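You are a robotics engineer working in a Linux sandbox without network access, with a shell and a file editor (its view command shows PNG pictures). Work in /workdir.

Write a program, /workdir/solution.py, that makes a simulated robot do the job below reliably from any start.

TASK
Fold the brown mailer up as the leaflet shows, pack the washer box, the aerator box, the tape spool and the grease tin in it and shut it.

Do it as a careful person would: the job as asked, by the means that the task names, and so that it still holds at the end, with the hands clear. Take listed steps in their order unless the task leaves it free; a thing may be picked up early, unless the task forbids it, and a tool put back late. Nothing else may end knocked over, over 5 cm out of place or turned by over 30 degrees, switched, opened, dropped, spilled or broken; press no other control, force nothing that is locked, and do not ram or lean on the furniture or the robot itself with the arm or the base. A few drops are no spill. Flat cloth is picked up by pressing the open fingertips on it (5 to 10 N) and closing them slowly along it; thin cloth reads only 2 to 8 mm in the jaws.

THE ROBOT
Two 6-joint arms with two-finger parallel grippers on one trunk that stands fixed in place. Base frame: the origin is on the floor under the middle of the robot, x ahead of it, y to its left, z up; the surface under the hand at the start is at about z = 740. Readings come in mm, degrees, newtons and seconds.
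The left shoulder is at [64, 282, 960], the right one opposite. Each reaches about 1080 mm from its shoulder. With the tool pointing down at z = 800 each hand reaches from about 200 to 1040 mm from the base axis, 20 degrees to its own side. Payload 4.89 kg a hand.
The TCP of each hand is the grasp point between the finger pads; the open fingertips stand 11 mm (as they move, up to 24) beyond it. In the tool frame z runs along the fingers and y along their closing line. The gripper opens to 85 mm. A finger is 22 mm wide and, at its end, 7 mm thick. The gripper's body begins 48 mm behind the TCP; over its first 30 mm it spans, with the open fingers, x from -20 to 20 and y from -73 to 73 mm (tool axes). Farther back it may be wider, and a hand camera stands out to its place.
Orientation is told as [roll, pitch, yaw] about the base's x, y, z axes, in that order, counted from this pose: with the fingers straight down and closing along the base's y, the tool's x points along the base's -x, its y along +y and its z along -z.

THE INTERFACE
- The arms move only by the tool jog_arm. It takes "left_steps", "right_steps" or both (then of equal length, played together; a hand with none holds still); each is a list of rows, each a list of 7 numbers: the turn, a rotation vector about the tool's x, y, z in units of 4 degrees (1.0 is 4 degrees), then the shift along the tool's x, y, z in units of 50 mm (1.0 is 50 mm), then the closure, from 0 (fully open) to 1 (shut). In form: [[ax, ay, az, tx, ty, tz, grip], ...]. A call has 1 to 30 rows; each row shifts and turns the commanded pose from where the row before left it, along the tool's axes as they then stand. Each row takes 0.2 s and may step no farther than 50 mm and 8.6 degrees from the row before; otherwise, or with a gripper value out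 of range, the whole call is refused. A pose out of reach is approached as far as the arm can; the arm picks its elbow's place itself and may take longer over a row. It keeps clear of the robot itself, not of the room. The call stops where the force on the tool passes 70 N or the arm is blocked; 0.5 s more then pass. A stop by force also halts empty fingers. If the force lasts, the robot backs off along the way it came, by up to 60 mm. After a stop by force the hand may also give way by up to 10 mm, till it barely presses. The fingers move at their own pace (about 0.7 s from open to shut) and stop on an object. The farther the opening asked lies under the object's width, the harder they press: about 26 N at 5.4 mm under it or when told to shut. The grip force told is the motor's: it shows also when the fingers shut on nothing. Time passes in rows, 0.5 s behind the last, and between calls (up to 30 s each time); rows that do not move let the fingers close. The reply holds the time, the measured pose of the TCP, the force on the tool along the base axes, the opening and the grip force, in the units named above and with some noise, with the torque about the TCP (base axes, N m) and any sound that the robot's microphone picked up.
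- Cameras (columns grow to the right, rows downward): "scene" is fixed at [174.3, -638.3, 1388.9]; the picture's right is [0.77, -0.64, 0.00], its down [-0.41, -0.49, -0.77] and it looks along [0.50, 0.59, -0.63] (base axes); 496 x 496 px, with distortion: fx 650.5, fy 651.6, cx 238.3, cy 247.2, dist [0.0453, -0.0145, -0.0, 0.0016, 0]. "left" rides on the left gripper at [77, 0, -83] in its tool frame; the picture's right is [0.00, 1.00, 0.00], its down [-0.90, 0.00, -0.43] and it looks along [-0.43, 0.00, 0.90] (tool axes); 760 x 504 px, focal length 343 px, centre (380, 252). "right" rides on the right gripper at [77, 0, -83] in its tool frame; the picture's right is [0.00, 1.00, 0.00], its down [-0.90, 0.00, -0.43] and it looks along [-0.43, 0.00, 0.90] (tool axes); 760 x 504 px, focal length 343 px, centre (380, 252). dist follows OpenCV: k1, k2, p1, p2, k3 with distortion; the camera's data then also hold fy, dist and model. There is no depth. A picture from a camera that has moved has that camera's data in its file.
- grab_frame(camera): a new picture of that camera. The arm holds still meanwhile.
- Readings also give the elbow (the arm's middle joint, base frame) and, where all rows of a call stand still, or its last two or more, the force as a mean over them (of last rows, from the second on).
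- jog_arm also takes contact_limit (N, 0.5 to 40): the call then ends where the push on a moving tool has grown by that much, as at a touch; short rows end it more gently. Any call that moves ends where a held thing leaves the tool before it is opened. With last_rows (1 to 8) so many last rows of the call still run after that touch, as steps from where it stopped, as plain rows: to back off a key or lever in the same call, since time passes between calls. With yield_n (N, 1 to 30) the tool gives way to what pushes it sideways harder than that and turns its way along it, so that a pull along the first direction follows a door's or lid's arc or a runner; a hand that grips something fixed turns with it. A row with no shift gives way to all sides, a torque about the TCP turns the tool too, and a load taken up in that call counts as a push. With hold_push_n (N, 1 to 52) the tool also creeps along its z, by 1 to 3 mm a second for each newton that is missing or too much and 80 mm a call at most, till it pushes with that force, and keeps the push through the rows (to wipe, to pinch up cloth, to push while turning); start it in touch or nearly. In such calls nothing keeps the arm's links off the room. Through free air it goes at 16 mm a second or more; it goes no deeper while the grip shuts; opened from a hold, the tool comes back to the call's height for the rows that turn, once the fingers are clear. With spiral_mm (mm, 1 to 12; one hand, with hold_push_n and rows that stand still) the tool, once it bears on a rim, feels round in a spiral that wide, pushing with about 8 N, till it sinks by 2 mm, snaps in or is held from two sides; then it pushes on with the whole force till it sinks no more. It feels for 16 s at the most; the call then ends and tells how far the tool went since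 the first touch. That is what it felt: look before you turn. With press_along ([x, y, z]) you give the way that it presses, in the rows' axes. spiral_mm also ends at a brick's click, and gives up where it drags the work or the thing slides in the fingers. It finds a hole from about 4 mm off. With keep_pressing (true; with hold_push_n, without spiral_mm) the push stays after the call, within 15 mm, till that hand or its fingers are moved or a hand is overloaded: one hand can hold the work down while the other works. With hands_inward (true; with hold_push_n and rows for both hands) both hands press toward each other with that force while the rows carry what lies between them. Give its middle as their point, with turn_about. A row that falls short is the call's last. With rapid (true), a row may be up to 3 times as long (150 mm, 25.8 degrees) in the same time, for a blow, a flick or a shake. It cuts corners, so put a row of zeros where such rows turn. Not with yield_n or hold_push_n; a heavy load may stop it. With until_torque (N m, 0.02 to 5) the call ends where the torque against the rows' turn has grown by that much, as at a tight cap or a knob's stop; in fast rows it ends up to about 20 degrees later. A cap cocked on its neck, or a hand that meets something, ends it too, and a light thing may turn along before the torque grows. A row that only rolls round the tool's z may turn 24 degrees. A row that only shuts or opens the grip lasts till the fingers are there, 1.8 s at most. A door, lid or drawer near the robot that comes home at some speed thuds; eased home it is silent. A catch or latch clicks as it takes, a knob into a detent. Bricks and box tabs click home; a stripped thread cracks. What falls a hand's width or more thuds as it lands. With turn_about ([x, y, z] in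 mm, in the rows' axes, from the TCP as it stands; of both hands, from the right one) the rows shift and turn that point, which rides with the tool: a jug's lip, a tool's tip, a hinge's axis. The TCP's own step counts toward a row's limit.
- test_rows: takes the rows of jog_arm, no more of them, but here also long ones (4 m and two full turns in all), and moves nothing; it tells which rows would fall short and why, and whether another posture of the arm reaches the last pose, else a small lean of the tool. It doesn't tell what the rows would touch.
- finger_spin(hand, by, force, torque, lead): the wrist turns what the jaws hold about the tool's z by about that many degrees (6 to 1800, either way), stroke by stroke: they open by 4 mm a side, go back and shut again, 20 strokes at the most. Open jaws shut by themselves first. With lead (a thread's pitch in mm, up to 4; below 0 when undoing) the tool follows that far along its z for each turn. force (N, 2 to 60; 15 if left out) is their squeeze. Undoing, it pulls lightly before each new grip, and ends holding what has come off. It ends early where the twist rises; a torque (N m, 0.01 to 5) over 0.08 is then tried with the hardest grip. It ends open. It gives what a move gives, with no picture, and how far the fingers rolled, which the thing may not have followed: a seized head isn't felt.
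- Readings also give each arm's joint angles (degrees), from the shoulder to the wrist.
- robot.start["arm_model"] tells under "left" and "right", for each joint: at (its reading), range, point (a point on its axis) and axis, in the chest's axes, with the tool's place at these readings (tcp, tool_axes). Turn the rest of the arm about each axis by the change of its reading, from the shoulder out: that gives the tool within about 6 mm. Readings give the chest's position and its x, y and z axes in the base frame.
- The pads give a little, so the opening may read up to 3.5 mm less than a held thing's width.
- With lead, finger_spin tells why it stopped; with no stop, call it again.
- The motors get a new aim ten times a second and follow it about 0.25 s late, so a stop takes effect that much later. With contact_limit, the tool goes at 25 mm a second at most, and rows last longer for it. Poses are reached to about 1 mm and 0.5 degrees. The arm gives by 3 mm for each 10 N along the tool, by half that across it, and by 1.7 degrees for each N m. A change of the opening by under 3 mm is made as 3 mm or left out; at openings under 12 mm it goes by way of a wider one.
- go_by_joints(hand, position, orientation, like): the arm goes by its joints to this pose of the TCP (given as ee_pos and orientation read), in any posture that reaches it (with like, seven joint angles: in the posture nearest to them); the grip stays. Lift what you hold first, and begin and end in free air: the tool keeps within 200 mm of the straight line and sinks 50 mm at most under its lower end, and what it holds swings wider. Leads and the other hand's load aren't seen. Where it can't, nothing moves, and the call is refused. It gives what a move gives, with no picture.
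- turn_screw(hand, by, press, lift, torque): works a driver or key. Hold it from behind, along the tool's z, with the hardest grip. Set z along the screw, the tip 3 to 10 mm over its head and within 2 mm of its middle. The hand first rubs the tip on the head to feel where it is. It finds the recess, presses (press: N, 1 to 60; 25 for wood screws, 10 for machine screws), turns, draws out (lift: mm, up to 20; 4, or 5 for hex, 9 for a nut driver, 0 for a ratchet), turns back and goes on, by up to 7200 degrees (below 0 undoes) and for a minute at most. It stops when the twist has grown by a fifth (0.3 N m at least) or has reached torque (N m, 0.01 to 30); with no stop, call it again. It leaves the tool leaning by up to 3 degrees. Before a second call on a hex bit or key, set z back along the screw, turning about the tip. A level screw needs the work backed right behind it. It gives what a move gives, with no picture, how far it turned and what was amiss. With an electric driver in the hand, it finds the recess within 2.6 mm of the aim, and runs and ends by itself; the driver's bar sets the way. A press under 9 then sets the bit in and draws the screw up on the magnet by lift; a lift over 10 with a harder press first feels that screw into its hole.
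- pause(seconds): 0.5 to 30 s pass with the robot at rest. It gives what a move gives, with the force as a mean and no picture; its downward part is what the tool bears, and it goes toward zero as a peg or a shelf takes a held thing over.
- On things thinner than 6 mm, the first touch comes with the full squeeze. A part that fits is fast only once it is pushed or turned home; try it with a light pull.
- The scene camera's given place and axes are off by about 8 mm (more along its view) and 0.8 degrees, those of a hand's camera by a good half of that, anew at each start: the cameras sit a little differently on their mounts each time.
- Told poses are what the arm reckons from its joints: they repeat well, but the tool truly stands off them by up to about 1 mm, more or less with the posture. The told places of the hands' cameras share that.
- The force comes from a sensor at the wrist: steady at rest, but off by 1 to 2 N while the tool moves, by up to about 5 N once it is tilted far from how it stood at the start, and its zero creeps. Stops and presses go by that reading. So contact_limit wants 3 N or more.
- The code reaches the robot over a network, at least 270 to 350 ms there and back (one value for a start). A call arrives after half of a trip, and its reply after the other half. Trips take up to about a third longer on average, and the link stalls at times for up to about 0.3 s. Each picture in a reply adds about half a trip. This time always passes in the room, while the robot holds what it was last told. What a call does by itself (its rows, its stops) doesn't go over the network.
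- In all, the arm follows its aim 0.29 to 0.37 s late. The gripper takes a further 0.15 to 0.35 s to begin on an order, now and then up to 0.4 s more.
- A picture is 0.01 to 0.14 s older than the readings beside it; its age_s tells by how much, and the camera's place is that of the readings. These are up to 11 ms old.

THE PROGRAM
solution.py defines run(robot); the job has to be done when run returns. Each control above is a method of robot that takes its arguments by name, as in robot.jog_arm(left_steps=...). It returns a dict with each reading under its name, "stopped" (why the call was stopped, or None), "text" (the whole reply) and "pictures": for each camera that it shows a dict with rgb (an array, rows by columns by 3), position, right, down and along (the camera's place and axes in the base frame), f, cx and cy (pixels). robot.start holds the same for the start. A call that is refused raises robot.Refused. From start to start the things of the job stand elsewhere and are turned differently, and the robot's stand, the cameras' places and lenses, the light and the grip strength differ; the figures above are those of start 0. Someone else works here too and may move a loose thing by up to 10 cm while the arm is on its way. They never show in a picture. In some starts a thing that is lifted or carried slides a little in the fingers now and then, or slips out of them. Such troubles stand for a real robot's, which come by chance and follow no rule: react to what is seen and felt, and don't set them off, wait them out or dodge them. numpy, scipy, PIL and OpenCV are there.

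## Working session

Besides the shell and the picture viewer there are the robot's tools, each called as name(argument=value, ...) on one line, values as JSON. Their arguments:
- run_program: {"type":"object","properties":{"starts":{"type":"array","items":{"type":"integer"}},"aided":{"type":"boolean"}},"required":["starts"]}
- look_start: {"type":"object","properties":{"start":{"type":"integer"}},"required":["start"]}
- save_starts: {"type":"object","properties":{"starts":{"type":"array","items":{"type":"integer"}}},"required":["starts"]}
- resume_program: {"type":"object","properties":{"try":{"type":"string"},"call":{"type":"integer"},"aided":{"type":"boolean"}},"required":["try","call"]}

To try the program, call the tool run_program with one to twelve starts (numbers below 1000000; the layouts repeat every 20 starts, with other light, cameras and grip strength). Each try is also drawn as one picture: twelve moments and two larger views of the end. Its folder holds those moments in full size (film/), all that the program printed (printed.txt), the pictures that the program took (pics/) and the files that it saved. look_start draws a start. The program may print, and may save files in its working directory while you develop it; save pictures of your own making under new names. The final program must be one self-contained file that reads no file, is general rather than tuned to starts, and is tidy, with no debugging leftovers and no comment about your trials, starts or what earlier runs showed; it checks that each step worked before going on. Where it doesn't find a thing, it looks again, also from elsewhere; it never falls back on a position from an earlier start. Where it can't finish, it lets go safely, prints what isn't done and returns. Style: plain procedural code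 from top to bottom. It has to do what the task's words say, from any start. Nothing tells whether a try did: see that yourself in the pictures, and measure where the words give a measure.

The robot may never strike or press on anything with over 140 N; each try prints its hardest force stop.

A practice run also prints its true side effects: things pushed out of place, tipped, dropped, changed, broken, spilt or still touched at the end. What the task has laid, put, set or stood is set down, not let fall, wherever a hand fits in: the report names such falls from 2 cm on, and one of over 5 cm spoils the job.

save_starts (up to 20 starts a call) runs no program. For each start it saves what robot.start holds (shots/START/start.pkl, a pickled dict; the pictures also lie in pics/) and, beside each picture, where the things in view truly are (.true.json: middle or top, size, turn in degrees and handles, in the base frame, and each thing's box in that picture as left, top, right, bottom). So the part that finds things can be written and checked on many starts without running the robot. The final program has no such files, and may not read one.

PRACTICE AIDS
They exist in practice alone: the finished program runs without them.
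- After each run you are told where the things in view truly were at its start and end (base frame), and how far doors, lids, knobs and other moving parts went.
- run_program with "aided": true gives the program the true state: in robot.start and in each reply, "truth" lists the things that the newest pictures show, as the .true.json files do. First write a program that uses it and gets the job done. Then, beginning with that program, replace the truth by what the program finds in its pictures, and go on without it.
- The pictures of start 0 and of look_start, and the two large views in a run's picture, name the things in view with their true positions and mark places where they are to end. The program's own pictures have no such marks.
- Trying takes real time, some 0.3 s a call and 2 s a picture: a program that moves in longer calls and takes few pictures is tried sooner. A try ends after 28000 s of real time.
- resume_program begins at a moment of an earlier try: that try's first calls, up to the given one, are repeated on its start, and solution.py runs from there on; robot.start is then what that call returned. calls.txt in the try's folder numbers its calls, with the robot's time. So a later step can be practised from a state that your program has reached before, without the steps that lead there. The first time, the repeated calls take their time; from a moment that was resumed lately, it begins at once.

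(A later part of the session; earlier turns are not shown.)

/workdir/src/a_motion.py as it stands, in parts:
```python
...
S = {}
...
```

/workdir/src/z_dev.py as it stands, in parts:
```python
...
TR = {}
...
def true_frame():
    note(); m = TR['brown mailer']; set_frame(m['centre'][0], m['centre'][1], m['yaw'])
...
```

```bash
cd /workdir && ls && cat mk.sh && wc -l src/* r1.py && cat src/a_motion.py src/z_dev.py r1.py
```

```text
arm.py
e1.py
e2.py
e3.py
e4.py
e5.py
e6.py
e7.py
e8.py
g1.py
g2.py
g3.py
g4.py
g5.py
g6.py
lib0.py
lib1.py
loc.py
mk.sh
mont.py
pics
r1.py
runs
shots
sim.py
solution.py
src
start0
t1.py
t2.py
t3.py
t4.py
tools.py
v
cat src/[a-z]_*.py $1 > solution.py; date
  149 src/a_motion.py
   28 src/b_slide.py
  120 src/c_fold.py
   27 src/z_dev.py
   23 r1.py
  347 total
import cv2
import numpy as np
from scipy.spatial.transform import Rotation

TABLE = 740.0
HAND = {1: 'right', -1: 'left'}
UP = np.array([0.0, 0.0, 1.0])
FRONT = np.array([0.0, -1.0, 0.0])
OUT = np.array([1.0, 0.0, 0.0])

# The robot, its latest reply, the commanded poses and the work frame.
S = {}


class Trouble(Exception):
    """A step that could not be done."""


# ---------------------------------------------------------------- geometry

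def sind(a):
    return np.sin(np.radians(a))


def cosd(a):
    return np.cos(np.radians(a))


def unit(v):
    return np.asarray(v, float) / np.linalg.norm(v)


def turn(axis, degrees):
    return Rotation.from_rotvec(unit(axis) * np.radians(degrees)).as_matrix()


def wrap(angle, period=360.0):
    return (angle + period / 2) % period - period / 2


def tool(lean=0.0, toward=0.0, camera=FRONT):
    """Tool axes with the wrist leaning toward a compass angle (0 is +u, 90 is +v)."""
    z = -np.array([sind(lean) * cosd(toward), sind(lean) * sind(toward), cosd(lean)])
    x = unit(camera - z * (z @ camera))
    return np.column_stack([x, np.cross(z, x), z])


def finger_length(width):
    """How far the fingertips stand beyond the TCP."""
    return float(np.interp(width, [0, 21, 43, 64, 75, 85], [23.7, 23.9, 21.9, 17.9, 14.6, 10.7]))


def set_frame(x, y, yaw):
    """Lay the work frame (u to the right, v toward the lid, z up) on the table."""
    S['origin'] = np.array([x, y, TABLE])
    S['axes'] = turn(UP, yaw)


def frame_axes(side):
    """Work frame axes; for side -1 they are mirrored, so one path serves both sides."""
    return S['axes'] * [side, 1, 1]


# ------------------------------------------------------------------ motion

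def measured(hand):
    reply = S['reply']
    axes = Rotation.from_euler('xyz', reply[hand + '_orientation'], degrees=True).as_matrix() * [-1, 1, -1]
    return np.array(reply[hand + '_ee_pos'], float), axes


def tip_of(hand, side=1):
    """Measured place of the point between the fingertips, in the work frame."""
    place, axes = measured(hand)
    tip = place + axes[:, 2] * finger_length(S['reply'][hand + '_opening'])
    return frame_axes(side).T @ (tip - S['origin'])


def aimed(hand, side=1):
    """The commanded pose as a waypoint: (tip, tool axes, opening) in the work frame."""
    place, axes, width = S['aim'][hand]
    frame = frame_axes(side)
    return frame.T @ (place + axes[:, 2] * finger_length(width) - S['origin']), frame.T @ axes * [1, side, 1], width


def shifted(way, by):
    return (np.asarray(way[0], float) + by, way[1], way[2])


def poses_along(hand, side, ways, step):
    """One TCP pose a row through the waypoints; a fourth item sets a waypoint's own step."""
    frame = frame_axes(side)
    tip, axes, width = aimed(hand, side)
    poses = []
    for way in ways:
        to_tip, to_axes, to_width = np.asarray(way[0], float), way[1], way[2]
        swing = Rotation.from_matrix(axes.T @ to_axes).as_rotvec()
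        angle = np.degrees(np.linalg.norm(swing))
        length = np.linalg.norm(to_tip - tip)
        reach = length + 0.45 * angle + abs(finger_length(to_width) - finger_length(width))
        count = int(np.ceil(max(1, length / (way[3] if len(way) > 3 else step), reach / 49, angle / 8.4) - 1e-6))
        for part in np.arange(1, count + 1) / count:
            now = frame @ axes @ Rotation.from_rotvec(swing * part).as_matrix() * [1, side, 1]
            opening = width + (to_width - width) * part
            point = S['origin'] + frame @ (tip + (to_tip - tip) * part)
            poses.append((point - now[:, 2] * finger_length(opening), now, opening))
        tip, axes, width = to_tip, to_axes, to_width
    return poses


def move(side=1, work=(), hold=(), step=45, rest=0, **options):
    """Run the hand of that side through work and the other one through hold, then rest so many rows."""
    paths = {HAND[side * sign]: poses_along(HAND[side * sign], side, ways, step)
             for sign, ways in ((1, work), (-1, hold)) if len(ways)}
    count = max(map(len, paths.values())) + rest
    for first in range(0, count, 30):
        steps = {}
        for hand, path in paths.items():
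            rows = []
            for index in range(first, min(first + 30, count)):
                place, axes, _ = S['aim'][hand]
                to_place, to_axes, width = S['aim'][hand] = path[min(index, len(path) - 1)]
                swing = Rotation.from_matrix(axes.T @ to_axes).as_rotvec(degrees=True) / 4
                rows.append([*map(float, swing), *map(float, axes.T @ (to_place - place) / 50), float(np.clip(1 - width / 85, 0, 1))])
            steps[hand + '_steps'] = rows
        S['reply'] = S['robot'].jog_arm(**steps, **options)
        if S['reply']['stopped']:
            for hand in paths:
                S['aim'][hand] = (*measured(hand), S['aim'][hand][2])
            return False
    return True


def grip(side, width):
    """Change the opening while the TCP stands still; gives the opening reached."""
    hand = HAND[side]
    S['aim'][hand] = (*S['aim'][hand][:2], width)
    S['reply'] = S['robot'].jog_arm(**{hand + '_steps': [[0.0] * 6 + [1 - width / 85]]})
    return S['reply'][hand + '_opening']


def wait(seconds):
    S['reply'] = S['robot'].pause(seconds=seconds)


def begin(robot):
    S.update(robot=robot, reply=robot.start)
    S['aim'] = {hand: (*measured(hand), min(85.0, robot.start[hand + '_opening'])) for hand in HAND.values()}
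    set_frame(0, 0, -90)

HOLD = 8; EAR_TOP = 152
TR = {}
def note():
    for t in S['reply'].get('truth', []): TR[t['name']] = t
    return [t['name'] for t in S['reply'].get('truth', [])]
def true_frame():
    note(); m = TR['brown mailer']; set_frame(m['centre'][0], m['centre'][1], m['yaw'])
def mark(tag, **kw):
    seen = note(); r = S['reply']; m = TR['brown mailer']
    s = '%5.1f %-8s' % (r['time'], tag)
    for h in ('left', 'right'):
        F = S['axes'].T @ np.array(r[h + '_ft_force']); e = np.linalg.norm(measured(h)[0] - S['aim'][h][0])
        if np.linalg.norm(F) > 2 or e > 3: s += ' %sF[%.0f %.0f %.0f]e%.0f' % (h[0], *F, e)
    s += ' ' + ' '.join(''.join(w[0] for w in n.split()[2:]).upper() + '=%d' % round(TR[n]['now']) for n in sorted(seen) if abs(TR[n].get('now', 0)) >= 2)
    p = S['axes'].T @ (np.array(m['centre']) - S['origin'])
    s += ' | %.0f %.0f y%.1f t%.0f' % (p[0], p[1], wrap(m['yaw'] - np.degrees(np.arctan2(S['axes'][1, 0], S['axes'][0, 0]))), m['tilt'])
    if r.get('stopped'): s += ' STOP ' + r['stopped'][:150]
    for l in r['text'].split('\n'):
        if l and l.split(':')[0] not in KNOWN and 'joints allow' not in l: s += ' NOTE ' + l[:150]
    print(s)
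    if hasattr(S['robot'], 'shot'):
        print('        ', S['robot'].contacts())
        if ARMS: print('        ', S['robot'].arms.report())
        S['robot'].shot(tag, **{**VIEW, **kw})
KNOWN = ['time', 'chest position', 'chest axes'] + [h + '_' + k for h in HAND.values() for k in ('ee_pos', 'orientation', 'ft_force', 'ft_torque', 'opening', 'finger_force', 'joint angles', 'elbow', 'mean force', 'still pressing with')]
VIEW = {}; ARMS = False
def ang(n): note(); return TR['brown mailer ' + n]['now']
def run(robot):
    begin(robot); note(); m = TR['brown mailer']; xe = 365
    set_frame(xe + 40, 0, -90)
    move(hold=[((0, 170, 250), tool(25, 90), 85)], work=[((300, 0, 200), tool(), 0)])
    S['reply'].update(truth=robot.grab_frame(camera='left')['truth']); print(len(note()))
    move(hold=[((-200, 100, 150), tool(), 0)])
    slide_blank((*m['centre'][:2], m['yaw']), (xe + 40, 0, -90), ((1, 1), (-1, 1)))
    set_frame(xe + 40, 0, -90); mark('placed')
    if np.hypot(*(np.array(TR['brown mailer']['centre'][:2]) - S['origin'][:2])) > 4: return
    raise_back_wall()
    if ang('back wall') < 60: return
    raise_front_wall()
    if ang('front wall') < 60: return
    for s in (1, -1):
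        move(s, work=[shifted(aimed(HAND[s], s), 90 * UP), CLEAR]); true_frame(); move(s, hold=hold_floor(s))
        for end in (-1, 1):
            fold_ear(s, end)
            if ang(HAND[s] + (' front ear' if end < 0 else ' back ear')) < 55: return
    lift_side_wall(-1)
    if ang('left outer wall') < 12: return
    roll_side_wall(-1)
    robot.grab_frame(camera='left'); robot.grab_frame(camera='scene')
```

```bash
cd /workdir && cat src/b_slide.py src/c_fold.py
```

```text
# ------------------------------------------------------- placing the blank

def slide_blank(start, goal, corners):
    """Set a fingertip in two of the corners between ears and side walls and lead the blank to goal.

    Poses are (x, y, yaw); a corner is given by the signs of its u and v.
    """
    set_frame(0, 0, 0)
    start, goal = np.array(start, float), np.array(goal, float)
    middle = turn(UP, (start[2] + goal[2]) / 2)
    camera = min((OUT, -OUT, FRONT, -FRONT), key=lambda c: (middle @ c)[0])
    reach = np.array([140, 59, 0]) + ([11, 7, 0] if camera[0] else [7, 11, 0])
    corners = sorted((np.array([*c, 0]) for c in corners), key=lambda c: (middle @ (c * reach))[1])

    def at(corner, pose, slack, height):
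        axes = turn(UP, pose[2])
        return ([pose[0], pose[1], height] + axes @ ((reach + slack) * corner), axes @ tool(camera=camera), 0)

    count = int(np.ceil((np.hypot(*(goal - start)[:2]) + 2.9 * abs(goal[2] - start[2])) / 14)) + 4
    ease = np.cumsum([min(k + 1, count - k, 5) for k in range(count)])
    right, left = ([at(c, start, 7, 70), at(c, start, 7, 8)] for c in corners)
    move(work=right, hold=left)
    right, left = ([(*at(c, start, 7, -1), 5), (*at(c, start, 0.3, -1), 4)]
                   + [at(c, start + (goal - start) * part, 0.3, -1) for part in ease / ease[-1]] for c in corners)
    move(work=right, hold=left); mark('slid')
    right, left = ([at(c, goal, 4, 0), at(c, goal, 6, 70)] for c in corners)
    move(work=right, hold=left)

# ----------------------------------------------------------------- folding

CLEAR = ((200, -10, 150), tool(10), 0)


def about_u(hinge_v, angle, radius, u):
    """Point at that angle from +v (toward up) around a crease that runs along u."""
    return np.array([u, hinge_v + radius * cosd(angle), 1.5 + radius * sind(angle)])


def pressing(u, v, axes):
    """Waypoints that set the shut fingers on the flat card with about 20 N."""
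    corner = 8 * abs(axes[2, 0]) + 7 * abs(axes[2, 1])
    return [((u, v, 16 + corner), axes, 0), ((u, v, corner - 5.5), axes, 0, 8)]


def lower_pad(point, axes, width, depth=0.0):
    """Waypoint that puts the inner face of the lower pad on a point, depth from its tip."""
    across = axes[:, 1] * np.sign(axes[2, 1])
    return (point + axes[:, 2] * depth + across * width / 2, axes, width)


def raise_back_wall():
    upright, low, stand = tool(20, 180), tool(60, 35, UP), tool(45, 180)
    move(work=[((130, 300, 120), low, 0), ((130, 300, 12), low, 0)],
         hold=[((-60, -105, 90), upright, 0), ((-60, -105, 10), upright, 0), ((-60, -105, -10), upright, 0, 6)]); mark('tilted')
    move(work=[((45, 255, 12), low, 0, 25), ((45, 255, 20), low, 0)]); mark('under')
    move(hold=[((-60, -105, 15), upright, 0, 8), ((-120, 5, 45), stand, 0), *pressing(-120, 5, stand)]); mark('held')
    arc = [(about_u(56.5, a, np.interp(a, [0, 90], [201, 200]), 45) - np.interp(a, [10, 90], [12, 0]) * UP, low, 0) for a in np.linspace(12, 143, 19)]
    move(work=arc[:6]); mark('mid')
    move(work=arc[6:], rest=2); mark('over')
    wait(HOLD); mark('waited')
    move(work=[*arc[:6:-2], shifted(arc[7], 130 * OUT)]); mark('free')


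def raise_front_wall():
    stand, axes, width = tool(25, 180), tool(38, -90, OUT), 60

    def at(angle):
        swing = turn(-OUT, angle)
        if angle < 52:
            return lower_pad([45, -56.5, 1.5] + swing @ [0, -63, -1.5], axes, width, 18)
        return lower_pad([45, -56.5, 1.5] + swing @ [0, -45, -1.5], axes, width)

    start = shifted(at(0), [0, -26, -10])
    move(work=[((200, 60, 180), tool(10), 0), shifted(start, [80, 10, 120]), shifted(start, 70 * UP), start],
         hold=[shifted(aimed('left'), 25 * UP), *pressing(-50, 18, stand)]); mark('ready')
    move(work=[shifted(at(0), -10 * UP)], step=15); mark('under')
    move(work=[at(a) for a in np.linspace(0, 137, 21)], rest=2); mark('over')
    wait(HOLD); mark('waited')
    move(work=[at(a) for a in (120, 100, 80, 60)] + [shifted(at(60), [60, -20, 70])]); mark('free')


def hold_floor(side):
    """The other hand presses on the floor, clear of this side's wall and ears."""
    stand = turn(OUT, 8) @ tool(15, 180, -OUT)
    tip = aimed(HAND[-side], side)[0]
    return [((tip[0], tip[1], max(tip[2], 90)), aimed(HAND[-side], side)[1], 0), ((-65, -12, 90), stand, 0), *pressing(-45, 0, stand)]


def fold_ear(side, end):
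    """end is -1 for the front ear, 1 for the back ear."""

    def at(angle):
        axes = tool(32, -10) if end < 0 else tool(48, np.interp(angle, [20, 150], [10, -28]))
        along = np.array([cosd(angle), -end * sind(angle), 0])
        behind = np.array([sind(angle), end * cosd(angle), 0])
        corner = 11 * abs(behind @ axes[:, 0]) + 7 * abs(behind @ axes[:, 1])
        return ([85, 56.5 * end, 20] + 40 * along + (1.5 + corner) * behind, axes, 0)

    start = shifted(at(0), [0, 25 * end, 0])
    if end < 0:
        move(side, work=[shifted(start, [30, 0, 90]), start])
    else:
        move(side, work=[shifted(start, [70, -60, 60]), shifted(start, [70, 0, 10]), start])
    mark('ready')
    move(side, work=[at(a) for a in np.linspace(0, 90, 8)]); mark('half')
    move(side, work=[at(a) for a in np.linspace(100, EAR_TOP, 6)], rest=2); mark('over')
    wait(HOLD / 2)
    move(side, work=[at(a) for a in (135, 110, 85, 65)] + [shifted(at(65), [40, -10 * end, 70])]); mark('free')


def lift_side_wall(side):
    """Go under the wall's overhanging front edge and bend it up, so that a finger fits under its end."""
    axes = tool(38, -90, OUT)

    def at(angle):
        return lower_pad([88.3 + 92 * cosd(angle) + 11, -55, 92 * sind(angle)], axes, 85, 17)

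    start = shifted(at(0), [0, -22, -10])
    move(side, work=[shifted(start, 100 * UP), start]); mark('ready')
    move(side, work=[shifted(at(0), -10 * UP)], step=15); mark('under')
    move(side, work=[at(a) for a in np.linspace(0, 55, 7)], rest=1); mark('lifted')
    move(side, work=[at(35), at(20), shifted(at(20), [0, -25, 0]), (shifted(at(20), [40, -25, 70])[0], tool(10, -45, unit([1, -1, 0])), 85)]); mark('free')


def roll_side_wall(side):
    width = 50

    def behind(angle):
        point = [88.3, 0, 1.5] + turn([0, -1, 0], angle) @ [np.interp(angle, [45, 76], [116, 82]), 0, -1.5]
        return (point, tool(np.interp(angle, [20, 60], [52, 60])), 0)

    def astride(height, lean, opening, gap=1.0):
        axes = tool(lean)
        return (np.array([89.8 + gap, 0, height]) + opening / 2 * np.array([-cosd(lean), 0, sind(lean)]), axes, opening)

    start = behind(7)
    move(side, work=[shifted(start, [50, -30, 70]), shifted(start, [50, 0, 2]), start]); mark('ready')
    move(side, work=[behind(a) for a in np.linspace(12, 76, 9)]); mark('up')
    grip(side, width); mark('open')
    move(side, work=[astride(48, 60, width, 7)], step=10); mark('60')
    move(side, work=[astride(46, 40, width, 6), astride(44, 20, width, 3)]); mark('20')
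    move(side, work=[astride(40, 0, width)]); mark('0')
    move(side, work=[astride(28, 0, width)], step=6); mark('down')
    move(side, work=[astride(28, 0, w, 2) for w in np.linspace(46, 18, 8)], rest=1); mark('closing')
    move(side, work=[astride(28, 0, 18, 4.1)]); grip(side, 0); mark('shut')
    grip(side, 22); mark('open')
    move(side, work=[shifted(aimed(HAND[side], side), 80 * UP)]); mark('free')
```

```bash
cd /workdir && sed -i "s/if hasattr(S\['robot'\], 'shot'):/if type(S['robot']).__module__ == 'sim':/" src/z_dev.py && python3 - <<'E'
s=open('r1.py').read()
s=s.replace("""    if np.hypot(*(np.array(TR['brown mailer']['centre'][:2]) - S['origin'][:2])) > 4: return
""","""    if np.hypot(*(np.array(TR['brown mailer']['centre'][:2]) - S['origin'][:2])) > 10: return
    true_frame()
""")
open('r1.py','w').write(s)
E
sh mk.sh r1.py; cat sim.py | head -150
```

```text
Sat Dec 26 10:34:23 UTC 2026
"""Rough stand-in for the robot and the blank, to design paths with."""
import numpy as np, mujoco, cv2, pickle, sys, arm
from scipy.spatial.transform import Rotation as Rot
R0 = np.diag([-1.0, 1.0, -1.0])
def mir(P): return [(-u, v) for u, v in P]
def flip(P): return [(u, -v) for u, v in P]
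def rect(a, b, c, d): return [(a, c), (b, c), (b, d), (a, d)]
EAR = [(85, 60.3), (136, 60.3), (140, 64.5), (140, 103), (116, 117), (85, 118)]
WING = [(77, 123), (85, 125), (100, 133), (116, 149), (132.5, 171), (132.5, 206), (77, 224)]
TUCK = [(-73.5, 229), (73.5, 229), (73.5, 266), (67, 281), (52, 287), (-52, 287), (-67, 281), (-73.5, 266)]
# name: parent, outline, hinge point, axis, crease length
P = {'front wall': ('base', rect(-85, 85, -119.5, -56.5), (0, -56.5), (-1, 0, 0), 170),
     'back wall': ('base', rect(-85, 85, 56.5, 119.5), (0, 56.5), (1, 0, 0), 170),
     'lid': ('back wall', rect(-77, 77, 119.5, 229), (0, 119.5), (1, 0, 0), 154),
     'tuck flap': ('lid', TUCK, (0, 229), (1, 0, 0), 147)}
for side, s, m in (('right', 1, lambda p: p), ('left', -1, mir)):
    ax = (0, -s, 0)
    P[side + ' front ear'] = ('front wall', m(flip(EAR)), (85 * s, 0), ax, 58)
    P[side + ' back ear'] = ('back wall', m(EAR), (85 * s, 0), ax, 58)
    P[side + ' lid wing'] = ('lid', m(WING), (77 * s, 0), ax, 101)
    P[side + ' outer wall'] = ('base', m(rect(88.3, 151.3, -59, 59)), (88.3 * s, 0), ax, 113)
    P[side + ' wall top'] = (side + ' outer wall', m(rect(151.3, 158, -55.3, 55.3)), (151.3 * s, 0), ax, 111)
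    P[side + ' inner wall'] = (side + ' wall top', m([(158, -54.6), (219, -52), (219, 52), (158, 54.6)]), (158 * s, 0), ax, 111)
ITEMS = {'washer box': ('box', (29, 20, 9), (.1, .2, .7)), 'aerator box': ('box', (25, 17, 9), (.1, .6, .3)),
         'tape spool': ('cylinder', (25, 8.5), (.8, .1, .1)), 'grease tin': ('cylinder', (21, 8.5), (.9, .7, .1))}
def f(v, k=1e-3): return ' '.join('%.6f' % (x * k) for x in np.ravel(v))
def build(pose, xe, items, mu):
    A = ''; 
    def geom(n, poly):
        nonlocal A
        if len(poly) == 4:
            q = np.array(poly); lo, hi = q.min(0), q.max(0)
            if 'inner' in n: lo[1], hi[1] = -53, 53
            return '<geom name="%s" type="box" pos="%s" size="%s" density="170" rgba=".72 .55 .36 1" friction="%f" contype="1" conaffinity="7" priority="1"/>' % (n, f([*(lo + hi) / 2, 0]), f([*(hi - lo) / 2, 1.5]), mu[0])
        A += '<mesh name="%s" vertex="%s"/>' % (n, f([(u, v, z) for u, v in poly for z in (-1.5, 1.5)]))
        return '<geom name="%s" type="mesh" mesh="%s" density="170" rgba=".72 .55 .36 1" friction="%f" contype="1" conaffinity="7" priority="1"/>' % (n, n, mu[0])
    def body(n):
        par, poly, h, ax, L = P[n]
        return '<body name="%s"><joint name="%s" pos="%s" axis="%s" stiffness="1" damping="%f" armature="1e-4" range="-100 %d"/>%s%s</body>' % (
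            n, n, f((*h, 0)), f(ax, 1), L * 4e-5, 110 if 'top' in n or 'inner' in n else 178, geom(n, poly), ''.join(body(c) for c in P if P[c][0] == n))
    B = '<body name="base" pos="%s" euler="0 0 %f"><joint type="free" armature=".002"/>%s%s</body>' % (f((pose[0], pose[1], 741.5)), pose[2], geom('base', rect(-88.3, 88.3, -56.5, 56.5)), ''.join(body(c) for c in P if P[c][0] == 'base'))
    for n, (x, y, a) in items.items():
        t, sz, c = ITEMS[n]
        B += '<body name="%s" pos="%s" euler="0 0 %f"><freejoint/><geom name="%s" type="%s" size="%s" mass=".035" rgba="%s 1" friction=".5" condim="4" contype="1" conaffinity="7"/></body>' % (n, f((x, y, 740 + sz[-1])), a, n, t, f(sz), f(c, 1))
    G = ''; E = ''; ACT = ''
    A += '<mesh name="fol" vertex="%s"/>' % f([(x * w, y, z) for x in (-1, 1) for w, y, z in ((7.5, 7, -7), (7.5, 13.5, -12), (7.5, 3, -37), (13.5, 2, -44), (13.5, 8, -51), (13.5, 27, -57), (13.5, 31.5, -51), (13.5, 27, -45), (7.5, 14, -36))])
    A += '<mesh name="pad" vertex="%s"/>' % f([(x * w, y, z) for x in (-1, 1) for y in (0, 7) for w, z in ((11, -38), (11, -3), (10, -1), (8, 0))])
    for k, h in enumerate(('left', 'right')):
        ct = 'contype="%d" conaffinity="%d" priority="2" friction="%f 0.003" condim="4"' % (2 << k, 1 | (4 >> k), mu[1])
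        g = lambda n, t: '<geom name="%s:%s" %s %s mass="0" rgba=".4 .45 %s 1"/>' % (h[0].upper(), n, t, ct, '.75' if k else '.45')
        F = ''
        for s in (1, -1):
            F += '<body name="%s f%d" euler="0 0 %d"><inertial pos="0 0 0" mass=".1" diaginertia="1e-4 1e-4 1e-4"/><joint name="%s y%d" type="slide" axis="0 1 0" damping="60" armature="1"/><joint name="%s z%d" type="slide" axis="0 0 1" stiffness="1e5" damping="600" armature="1"/><joint name="%s flex%d" type="slide" axis="0 1 0" stiffness="9000" damping="60" armature=".2"/>%s%s</body>' % (
                h, s, 0 if s > 0 else 180, h, s, h, s, h, s, g('pad%d' % s, 'type="box" size=".011 .0035 .019" pos="0 .0035 -.019"'), g('follower%d' % s, 'type="mesh" mesh="fol"'))
            F += g('coupler%d' % s, 'type="box" size=".0075 .006 .028" pos="0 0 -.08"') + g('link%d' % s, 'type="box" size=".0195 .006 .033" pos="0 0 -.08"') + g('driver%d' % s, 'type="box" size=".0135 .007 .021" pos="0 0 -.08"')
            ACT += '<position name="%s a%d" joint="%s y%d" kp="20000" forcerange="-26 26"/>' % (h, s, h, s)
        E += '<joint joint1="%s y1" joint2="%s y-1" solref=".005 1" solimp=".99 .999 .001"/>' % (h, h)
        G += '<body name="%s" gravcomp="1"><inertial pos="0 0 0" mass="1" diaginertia=".004 .004 .004"/>%s<joint name="%s r" type="ball" stiffness="34" damping="1.7"/>%s</body>' % (
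            h, ''.join('<joint name="%s %d" type="slide" axis="%s" stiffness="3000" damping="150"/>' % (h, i, f(np.eye(3)[i], 1)) for i in range(3)), h,
            F + g('palm', 'type="box" size=".02 .03 .012" pos="0 0 -.073"') + g('body', 'type="cylinder" size=".038 .035" pos="0 0 -.117"') + g('wrist', 'type="cylinder" size=".042 .07" pos="0 0 -.22"')
            + g('camera', 'type="box" size=".019 .02 .017" pos=".084 0 -.098"') + g('stalk', 'type="box" size=".025 .008 .008" pos=".055 0 -.115"') + g('box', 'type="box" size=".011 .017 .019" pos="-.044 0 -.101"'))
    return '''<mujoco><compiler angle="degree"/><option timestep=".002" integrator="implicitfast" cone="elliptic" impratio="10" noslip_iterations="2"><flag multiccd="enable" midphase="disable"/></option>
<default><geom solref=".008 1" solimp=".99 .999 .001"/></default><asset>%s</asset><worldbody>
<geom name="table" type="box" size=".4 .7 .02" pos="%f 0 .72" rgba=".6 .6 .6 1" friction=".45" contype="1" conaffinity="7"/>
<geom name="leaflet" type="box" size=".003 .2 .15" pos="%f .05 .885" euler="0 15 0" rgba=".95 .95 .9 1" contype="1" conaffinity="7"/>%s%s</worldbody><equality>%s</equality><actuator>%s</actuator></mujoco>''' % (A, xe / 1e3 + .4, xe / 1e3 + .52, B, G, E, ACT)
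def tiplen(w): return float(np.interp(w, [0, 10, 21, 43, 64, 75, 85], [23.7, 24.0, 23.9, 21.9, 17.9, 14.6, 10.7]))
class Refused(Exception): pass
class Robot:
    Refused = Refused
    def __init__(s, pose=(405, 0, -90), xe=365, items={}, mu=(.46, .58), spring=1.0):
        s.m = m = mujoco.MjModel.from_xml_string(build(pose, xe, items, mu)); s.d = d = mujoco.MjData(m)
        s.arms = arm.Track(); s.items = list(items); s.spring = spring; s.xe = xe
        s.cmd = {'left': [np.array([600., 300, 1030]), R0.copy(), 85.], 'right': [np.array([560., -250, 1030]), R0.copy(), 85.]}
        s.w = {'left': 85., 'right': 85.}
        s.names = list(P); s.qi = np.array([m.joint(n).qposadr[0] for n in P]); s.ji = np.array([m.joint(n).id for n in P])
        s.L = np.array([P[n][4] for n in P]) * 1e-3; s.peak = np.zeros(len(P)); s.rest = np.zeros(len(P)); s.locked = set(); s.touch = {}; s.film = []; s.sounds = []
        s.aim(); d.qpos[:] = np.where([any(m.joint(j).name.startswith(h + ' ') and m.jnt_qposadr[j] <= i < m.jnt_qposadr[j] + (4 if m.jnt_type[j] == 1 else 1) and m.joint(j).name not in P for h in s.cmd for j in range(m.njnt)) for i in range(m.nq)], m.qpos_spring, d.qpos)
        for h in s.cmd:
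            for k in (1, -1): d.joint('%s y%d' % (h, k)).qpos = .0425
        s.wait(.3); s.start = s.reply(); s.arms.step(s.cmd); s.arms.clear()
    def aim(s):
        m, d = s.m, s.d
        for h, (p, R, w) in s.cmd.items():
            a = m.joint(h + ' 0').qposadr[0]; m.qpos_spring[a:a + 3] = p / 1e3; m.qpos_spring[a + 3:a + 7] = np.roll(Rot.from_matrix(R).as_quat(), 1)
            s.w[h] += np.clip(w - s.w[h], -2.4, 2.4)
            y = max(float(d.qpos[a + 7]) * 1e3, 0) if d.time else 42.5; tz = tiplen(2 * y)
            ang = np.radians(40) - (np.radians(40) - np.arcsin((y + 7.5 - 13.2) / 57.5))
            for k in (1, -1):
                d.actuator('%s a%d' % (h, k)).ctrl = (s.w[h] - (3 if s.w[h] < .5 else 0)) / 2e3
                m.qpos_spring[m.joint('%s z%d' % (h, k)).qposadr[0]] = tz / 1e3
                q = np.radians(40) - ang; dr = np.array([30.6 + 31.5 * np.cos(q) + 4.1 * np.sin(q), -83.8 + 31.5 * np.sin(q) - 4.1 * np.cos(q)])
                for n, a0, a1 in (('coupler', dr, (y + 25.5, tz - 51)), ('link', (13.2, -77.8), (y + 7.5, tz - 44.5)), ('driver', (30.6, -83.8), dr)):
                    g = m.geom('%s:%s%d' % (h[0].upper(), n, k)); c = (np.array(a0) + a1) / 2e3; e = np.array(a1) - a0; t = -np.arctan2(k * e[0], e[1])
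                    g.pos[:] = (0, k * c[0], c[1]); g.quat[:] = (np.cos(t / 2), np.sin(t / 2), 0, 0); m.geom_sameframe[g.id] = 0
        q = np.degrees(d.qpos[s.qi]); s.peak = np.maximum(s.peak, np.abs(q))
        D = np.maximum(14, 8.4 + .41 * s.peak) * s.spring; e = q - s.rest
        s.rest += np.sign(e) * (np.maximum(np.abs(e) - D, 0) + np.maximum(np.abs(e) - .7 * D, 0) * .02 / 14)
        m.jnt_stiffness[s.ji] = 1.2 * s.L * (1 - .3 * np.minimum(s.peak, 150) / 120) / np.radians(D); m.qpos_spring[s.qi] = np.radians(s.rest)
        for side in ('left', 'right'):
            ii = [s.names.index(side + n) for n in (' outer wall', ' wall top', ' inner wall')]
            if side not in s.locked:
                b = d.body(side + ' inner wall'); e = b.xpos + b.xmat.reshape(3, 3) @ [.219 if side == 'right' else -.219, 0, 0]
                e = d.body('base').xmat.reshape(3, 3).T @ (e - d.body('base').xpos) * 1e3
                if abs(e[0]) > 79 and abs(e[0]) < 86 and e[2] < 5 and q[ii].sum() > 240: s.locked.add(side); s.sounds.append('click')
            if side in s.locked:
                m.jnt_stiffness[s.ji[ii]] = 30; m.qpos_spring[s.qi[ii]] = np.pi / 2; m.dof_damping[m.jnt_dofadr[s.ji[ii]]] = .3
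    def tick(s):
        s.aim(); mujoco.mj_step(s.m, s.d, 10); F = np.zeros(6)
        for i, c in enumerate(s.d.contact):
            a, b = s.m.geom(c.geom1).name, s.m.geom(c.geom2).name
            if ':' in a or ':' in b or 'leaflet' in (a, b):
                if {a, b} == {'leaflet', 'table'}: continue
                mujoco.mj_contactForce(s.m, s.d, i, F)
                k = tuple(sorted((a, b))); s.touch[k] = max(s.touch.get(k, 0), F[0])
    def wait(s, t):
        for _ in range(int(t / .02)): s.tick()
    def force(s, h):
        return (s.d.body(h).xpos * 1e3 - s.cmd[h][0]) * 3
    def truth(s):
        d = s.d; b = d.body('base'); R = b.xmat.reshape(3, 3)
        T = [dict(name='brown mailer', centre=list(b.xpos * 1e3), yaw=np.degrees(np.arctan2(R[1, 0], R[0, 0])), tilt=np.degrees(np.arccos(min(1, R[2, 2]))))]
        T += [dict(name='brown mailer ' + n, now=float(np.degrees(d.qpos[i]))) for n, i in zip(s.names, s.qi)]
        for n in s.items:
            R = d.body(n).xmat.reshape(3, 3); T.append(dict(name=n, centre=list(d.body(n).xpos * 1e3), yaw=np.degrees(np.arctan2(R[1, 0], R[0, 0])), tilt=np.degrees(np.arccos(min(1, R[2, 2])))))
        return T
    def reply(s, stopped=None):
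        r = dict(time=s.d.time, stopped=stopped, text='', truth=s.truth(), pictures={c: None for c in ('scene', 'left', 'right')})
        if s.sounds: r['text'] = 'sound: click'; s.sounds = []
        for h in s.cmd:
            b = s.d.body(h); r[h + '_ee_pos'] = list(b.xpos * 1e3); r[h + '_orientation'] = list(Rot.from_matrix(b.xmat.reshape(3, 3) @ R0.T).as_euler('xyz', degrees=True))
            r[h + '_ft_force'] = r[h + '_mean force'] = list(s.force(h)); r[h + '_opening'] = float(s.d.joint(h + ' y1').qpos[0] * 2e3); r[h + '_ft_torque'] = [0, 0, 0]; r[h + '_joint angles'] = [0] * 6
            r[h + '_finger_force'] = abs(float(s.d.actuator(h + ' a1').force[0]))
        return r
    def jog_arm(s, left_steps=None, right_steps=None, contact_limit=None, **kw):
        rows = {h: r for h, r in (('left', left_steps), ('right', right_steps)) if r}
        F0 = {h: s.force(h) for h in rows}; stop = None
        for i in range(max(map(len, rows.values()))):
            st = {h: list(s.cmd[h]) for h in rows}; n = 10
            for h, r in rows.items():
                if np.linalg.norm(r[i][3:6]) > 1.0001 or np.linalg.norm(r[i][:3]) > 2.1501 and np.linalg.norm(r[i][:2]) > 1e-6: raise Refused('row too long')
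                if contact_limit: n = max(n, int(np.linalg.norm(r[i][3:6]) * 50 / 25 / .02))
                if not np.any(np.abs(r[i][:6]) > 1e-9) and abs(85 * (1 - r[i][6]) - s.w[h]) > 1: n = 50
            for k in range(n):
                for h, r in rows.items():
                    p, R, w = st[h]; t = (k + 1) / n; r = np.array(r[i])
                    s.cmd[h] = [p + R @ r[3:6] * 50 * t, R @ Rot.from_rotvec(r[:3] * 4 * t, degrees=True).as_matrix(), 85 * (1 - r[6])]
                s.tick()
                for h in rows:
                    if np.linalg.norm(s.force(h)) > 110: stop = 'force'
                    if contact_limit and np.linalg.norm(s.force(h) - F0[h]) > contact_limit + 4: stop = 'as much as was asked'
```

run_program(starts=[14], aided=true)

```text
start 14: the program ran to its end; ended at 92 s after 25 calls; force stops 0; side effects: parcel is still touched; picture: runs/015_start14/film.png
truly, at the start (base frame, mm): brown mailer middle [521.0, 36.0, 741.0], turned -84.0 degrees; washer box middle [528.0, 307.0, 749.0], turned -152.0 degrees; brown mailer inside top [525.0, 37.0, 743.0], turned -84.0 degrees; aerator box middle [674.0, -140.0, 749.0], turned -18.0 degrees; tape spool middle [753.0, 242.0, 748.0], turned -133.0 degrees; grease tin middle [483.0, -329.0, 748.0], turned -41.0 degrees; brown mailer right inner wall middle [541.0, -152.0, 741.0], turned to 0.0 degrees (shut 90.0, open 0.0); brown mailer right wall top middle [537.0, -118.0, 741.0], turned to 0.0 degrees (shut 90.0, open 0.0); brown mailer right outer wall middle [534.0, -83.0, 741.0], turned to -0.0 degrees (shut 90.0, open 0.0); brown mailer right front ear middle [446.0, -82.0, 741.0], turned to -0.0 degrees (shut 90.0, open 0.0); brown mailer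 right back ear middle [619.0, -64.0, 741.0], turned to 0.0 degrees (shut 90.0, open 0.0); brown mailer right lid wing middle [705.0, -45.0, 741.0], turned to 0.0 degrees (shut 90.0, open 0.0); brown mailer front wall middle [433.0, 27.0, 741.0], turned to 0.0 degrees (shut 90.0, open 0.0); brown mailer left lid wing middle [683.0, 155.0, 741.0], turned to 0.0 degrees (shut 90.0, open 0.0); brown mailer left inner wall middle [500.0, 224.0, 741.0], turned to 0.0 degrees (shut 90.0, open 0.0); brown mailer back wall middle [608.0, 46.0, 741.0], turned to -0.0 degrees (shut 90.0, open 0.0)
truly, at the end (base frame, mm): brown mailer middle [406.0, 4.0, 741.0], turned -89.0 degrees; washer box middle [528.0, 307.0, 749.0], turned -152.0 degrees; brown mailer inside top [410.0, 4.0, 743.0], turned -89.0 degrees; aerator box middle [667.0, -138.0, 749.0], turned -11.0 degrees; tape spool middle [753.0, 242.0, 748.0], turned -133.0 degrees; grease tin middle [483.0, -329.0, 748.0], turned -41.0 degrees; brown mailer left outer wall middle [404.0, 124.0, 741.0], turned to 0.0 degrees (shut 90.0, open 0.0); brown mailer front wall middle [344.0, 3.0, 772.0], turned to 79.2 degrees (shut 90.0, open 0.0); brown mailer back wall middle [470.0, 5.0, 772.0], turned to 77.0 degrees (shut 90.0, open 0.0); brown mailer left front ear middle [342.0, 113.0, 771.0], turned to -0.2 degrees (shut 90.0, open 0.0); brown mailer left back ear middle [468.0, 114.0, 771.0], turned to -1.1 degrees (shut 90.0, open 0.0); brown mailer left wall top middle [404.0, 158.0, 742.0], turned to 1.1 degrees (shut 90.0, open 0.0); brown mailer right lid wing middle [489.0, -95.0, 857.0], turned to 0.0 degrees (shut 90.0, open 0.0); brown mailer left lid wing middle [486.0, 105.0, 857.0], turned to 0.0 degrees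 (shut 90.0, open 0.0); brown mailer right front ear middle [349.0, -107.0, 772.0], turned to 7.8 degrees (shut 90.0, open 0.0); brown mailer lid middle [488.0, 5.0, 857.0], turned to 1.1 degrees (shut 90.0, open 0.0)
truly, parts that move: brown mailer right inner wall turns from 90 (shut) to 0 (open) degrees: 0 at the start, 0 to 0 on the way, 0 at the end; brown mailer right wall top turns from 90 (shut) to 0 (open) degrees: 0 at the start, 0 to 0.1 on the way, 0 at the end; brown mailer right outer wall turns from 90 (shut) to 0 (open) degrees: -0 at the start, -0 to 0.2 on the way, 0.2 at the end; brown mailer right front ear turns from 90 (shut) to 0 (open) degrees: -0 at the start, -0.2 to 7.8 on the way, 7.8 at the end; brown mailer right back ear turns from 90 (shut) to 0 (open) degrees: 0 at the start, -1.2 to 0 on the way, -1.1 at the end; brown mailer right lid wing turns from 90 (shut) to 0 (open) degrees: 0 at the start, 0 to 0 on the way, 0 at the end; brown mailer front wall turns from 90 (shut) to 0 (open) degrees: 0 at the start, -1 to 134.3 on the way, 79.2 at the end; brown mailer left lid wing turns from 90 (shut) to 0 (open) degrees: 0 at the start, 0 to 0 on the way, 0 at the end
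16
 14.7 slid     lF[2 1 3]e1 rF[3 1 4]e1  | 407 4 y-90.0 t0
 16.4 placed    | -4 2 y0.0 t0
 19.9 tilted   rF[2 -0 0]e0  | -0 -2 y0.0 t12
 21.9 under    rF[2 0 1]e1  | -0 -2 y0.0 t12
 25.2 held     lF[3 -0 21]e6 rF[3 1 -1]e1 BW=6 LBE=3 LOW=4 L=5 | -0 -3 y0.0 t4
 27.3 mid      lF[3 0 20]e6 rF[2 2 -0]e1 BW=39 LOW=4 L=13 TF=2 | -0 -3 y0.0 t4
 31.3 over     lF[3 -0 21]e6 rF[1 0 2]e1 BW=136 LBE=-2 L=12 TF=2 | -0 -3 y0.0 t0
 40.1 waited   lF[3 -0 21]e6 BW=137 LBE=-3 L=12 TF=2 | -0 -3 y0.0 t0
 44.0 free     lF[2 -0 20]e6 rF[2 -0 0]e1 BW=78 | -0 -3 y0.0 t0
 50.3 ready    lF[-2 -3 16]e6 rF[-1 1 -0]e1 BW=78 | -0 -3 y0.0 t0
 51.8 under    lF[-2 -3 17]e6 rF[-1 2 -1]e1 BW=78 | -0 -3 y0.0 t0
 57.4 over     lF[1 1 16]e6 rF[-2 -1 2]e2 BW=77 FW=134 | 1 -1 y1.0 t0
 66.2 waited   lF[1 2 16]e6 rF[-2 -1 2]e2 BW=77 FW=134 | 1 -0 y1.0 t0
 68.6 free     lF[-0 2 15]e6 rF[-2 1 -1]e0 BW=77 FW=79 | 1 -0 y1.0 t0
 79.6 ready    lF[-1 -5 22]e8 rF[-0 1 0]e30 BW=77 FW=79 | -0 -1 y0.0 t0 NOTE right hand out of reach, approached as far as the arm can: row 6 (row 6: the arm would meet the robot's body; short by 29.0 mm and 0.0 degrees)
 82.2 half     lF[-2 -4 21]e8 rF[1 0 0]e29 BW=77 FW=79 RFE=8 | -1 -1 y0.0 t0
 84.7 over     lF[-2 -3 21]e8 rF[0 0 1]e30 BW=77 FW=79 RFE=8 | -1 -1 y0.0 t0
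 91.7 free     lF[-2 -2 20]e8 rF[-0 1 -0]e30 BW=77 FW=79 RFE=8 | -1 -1 y0.0 t0
```

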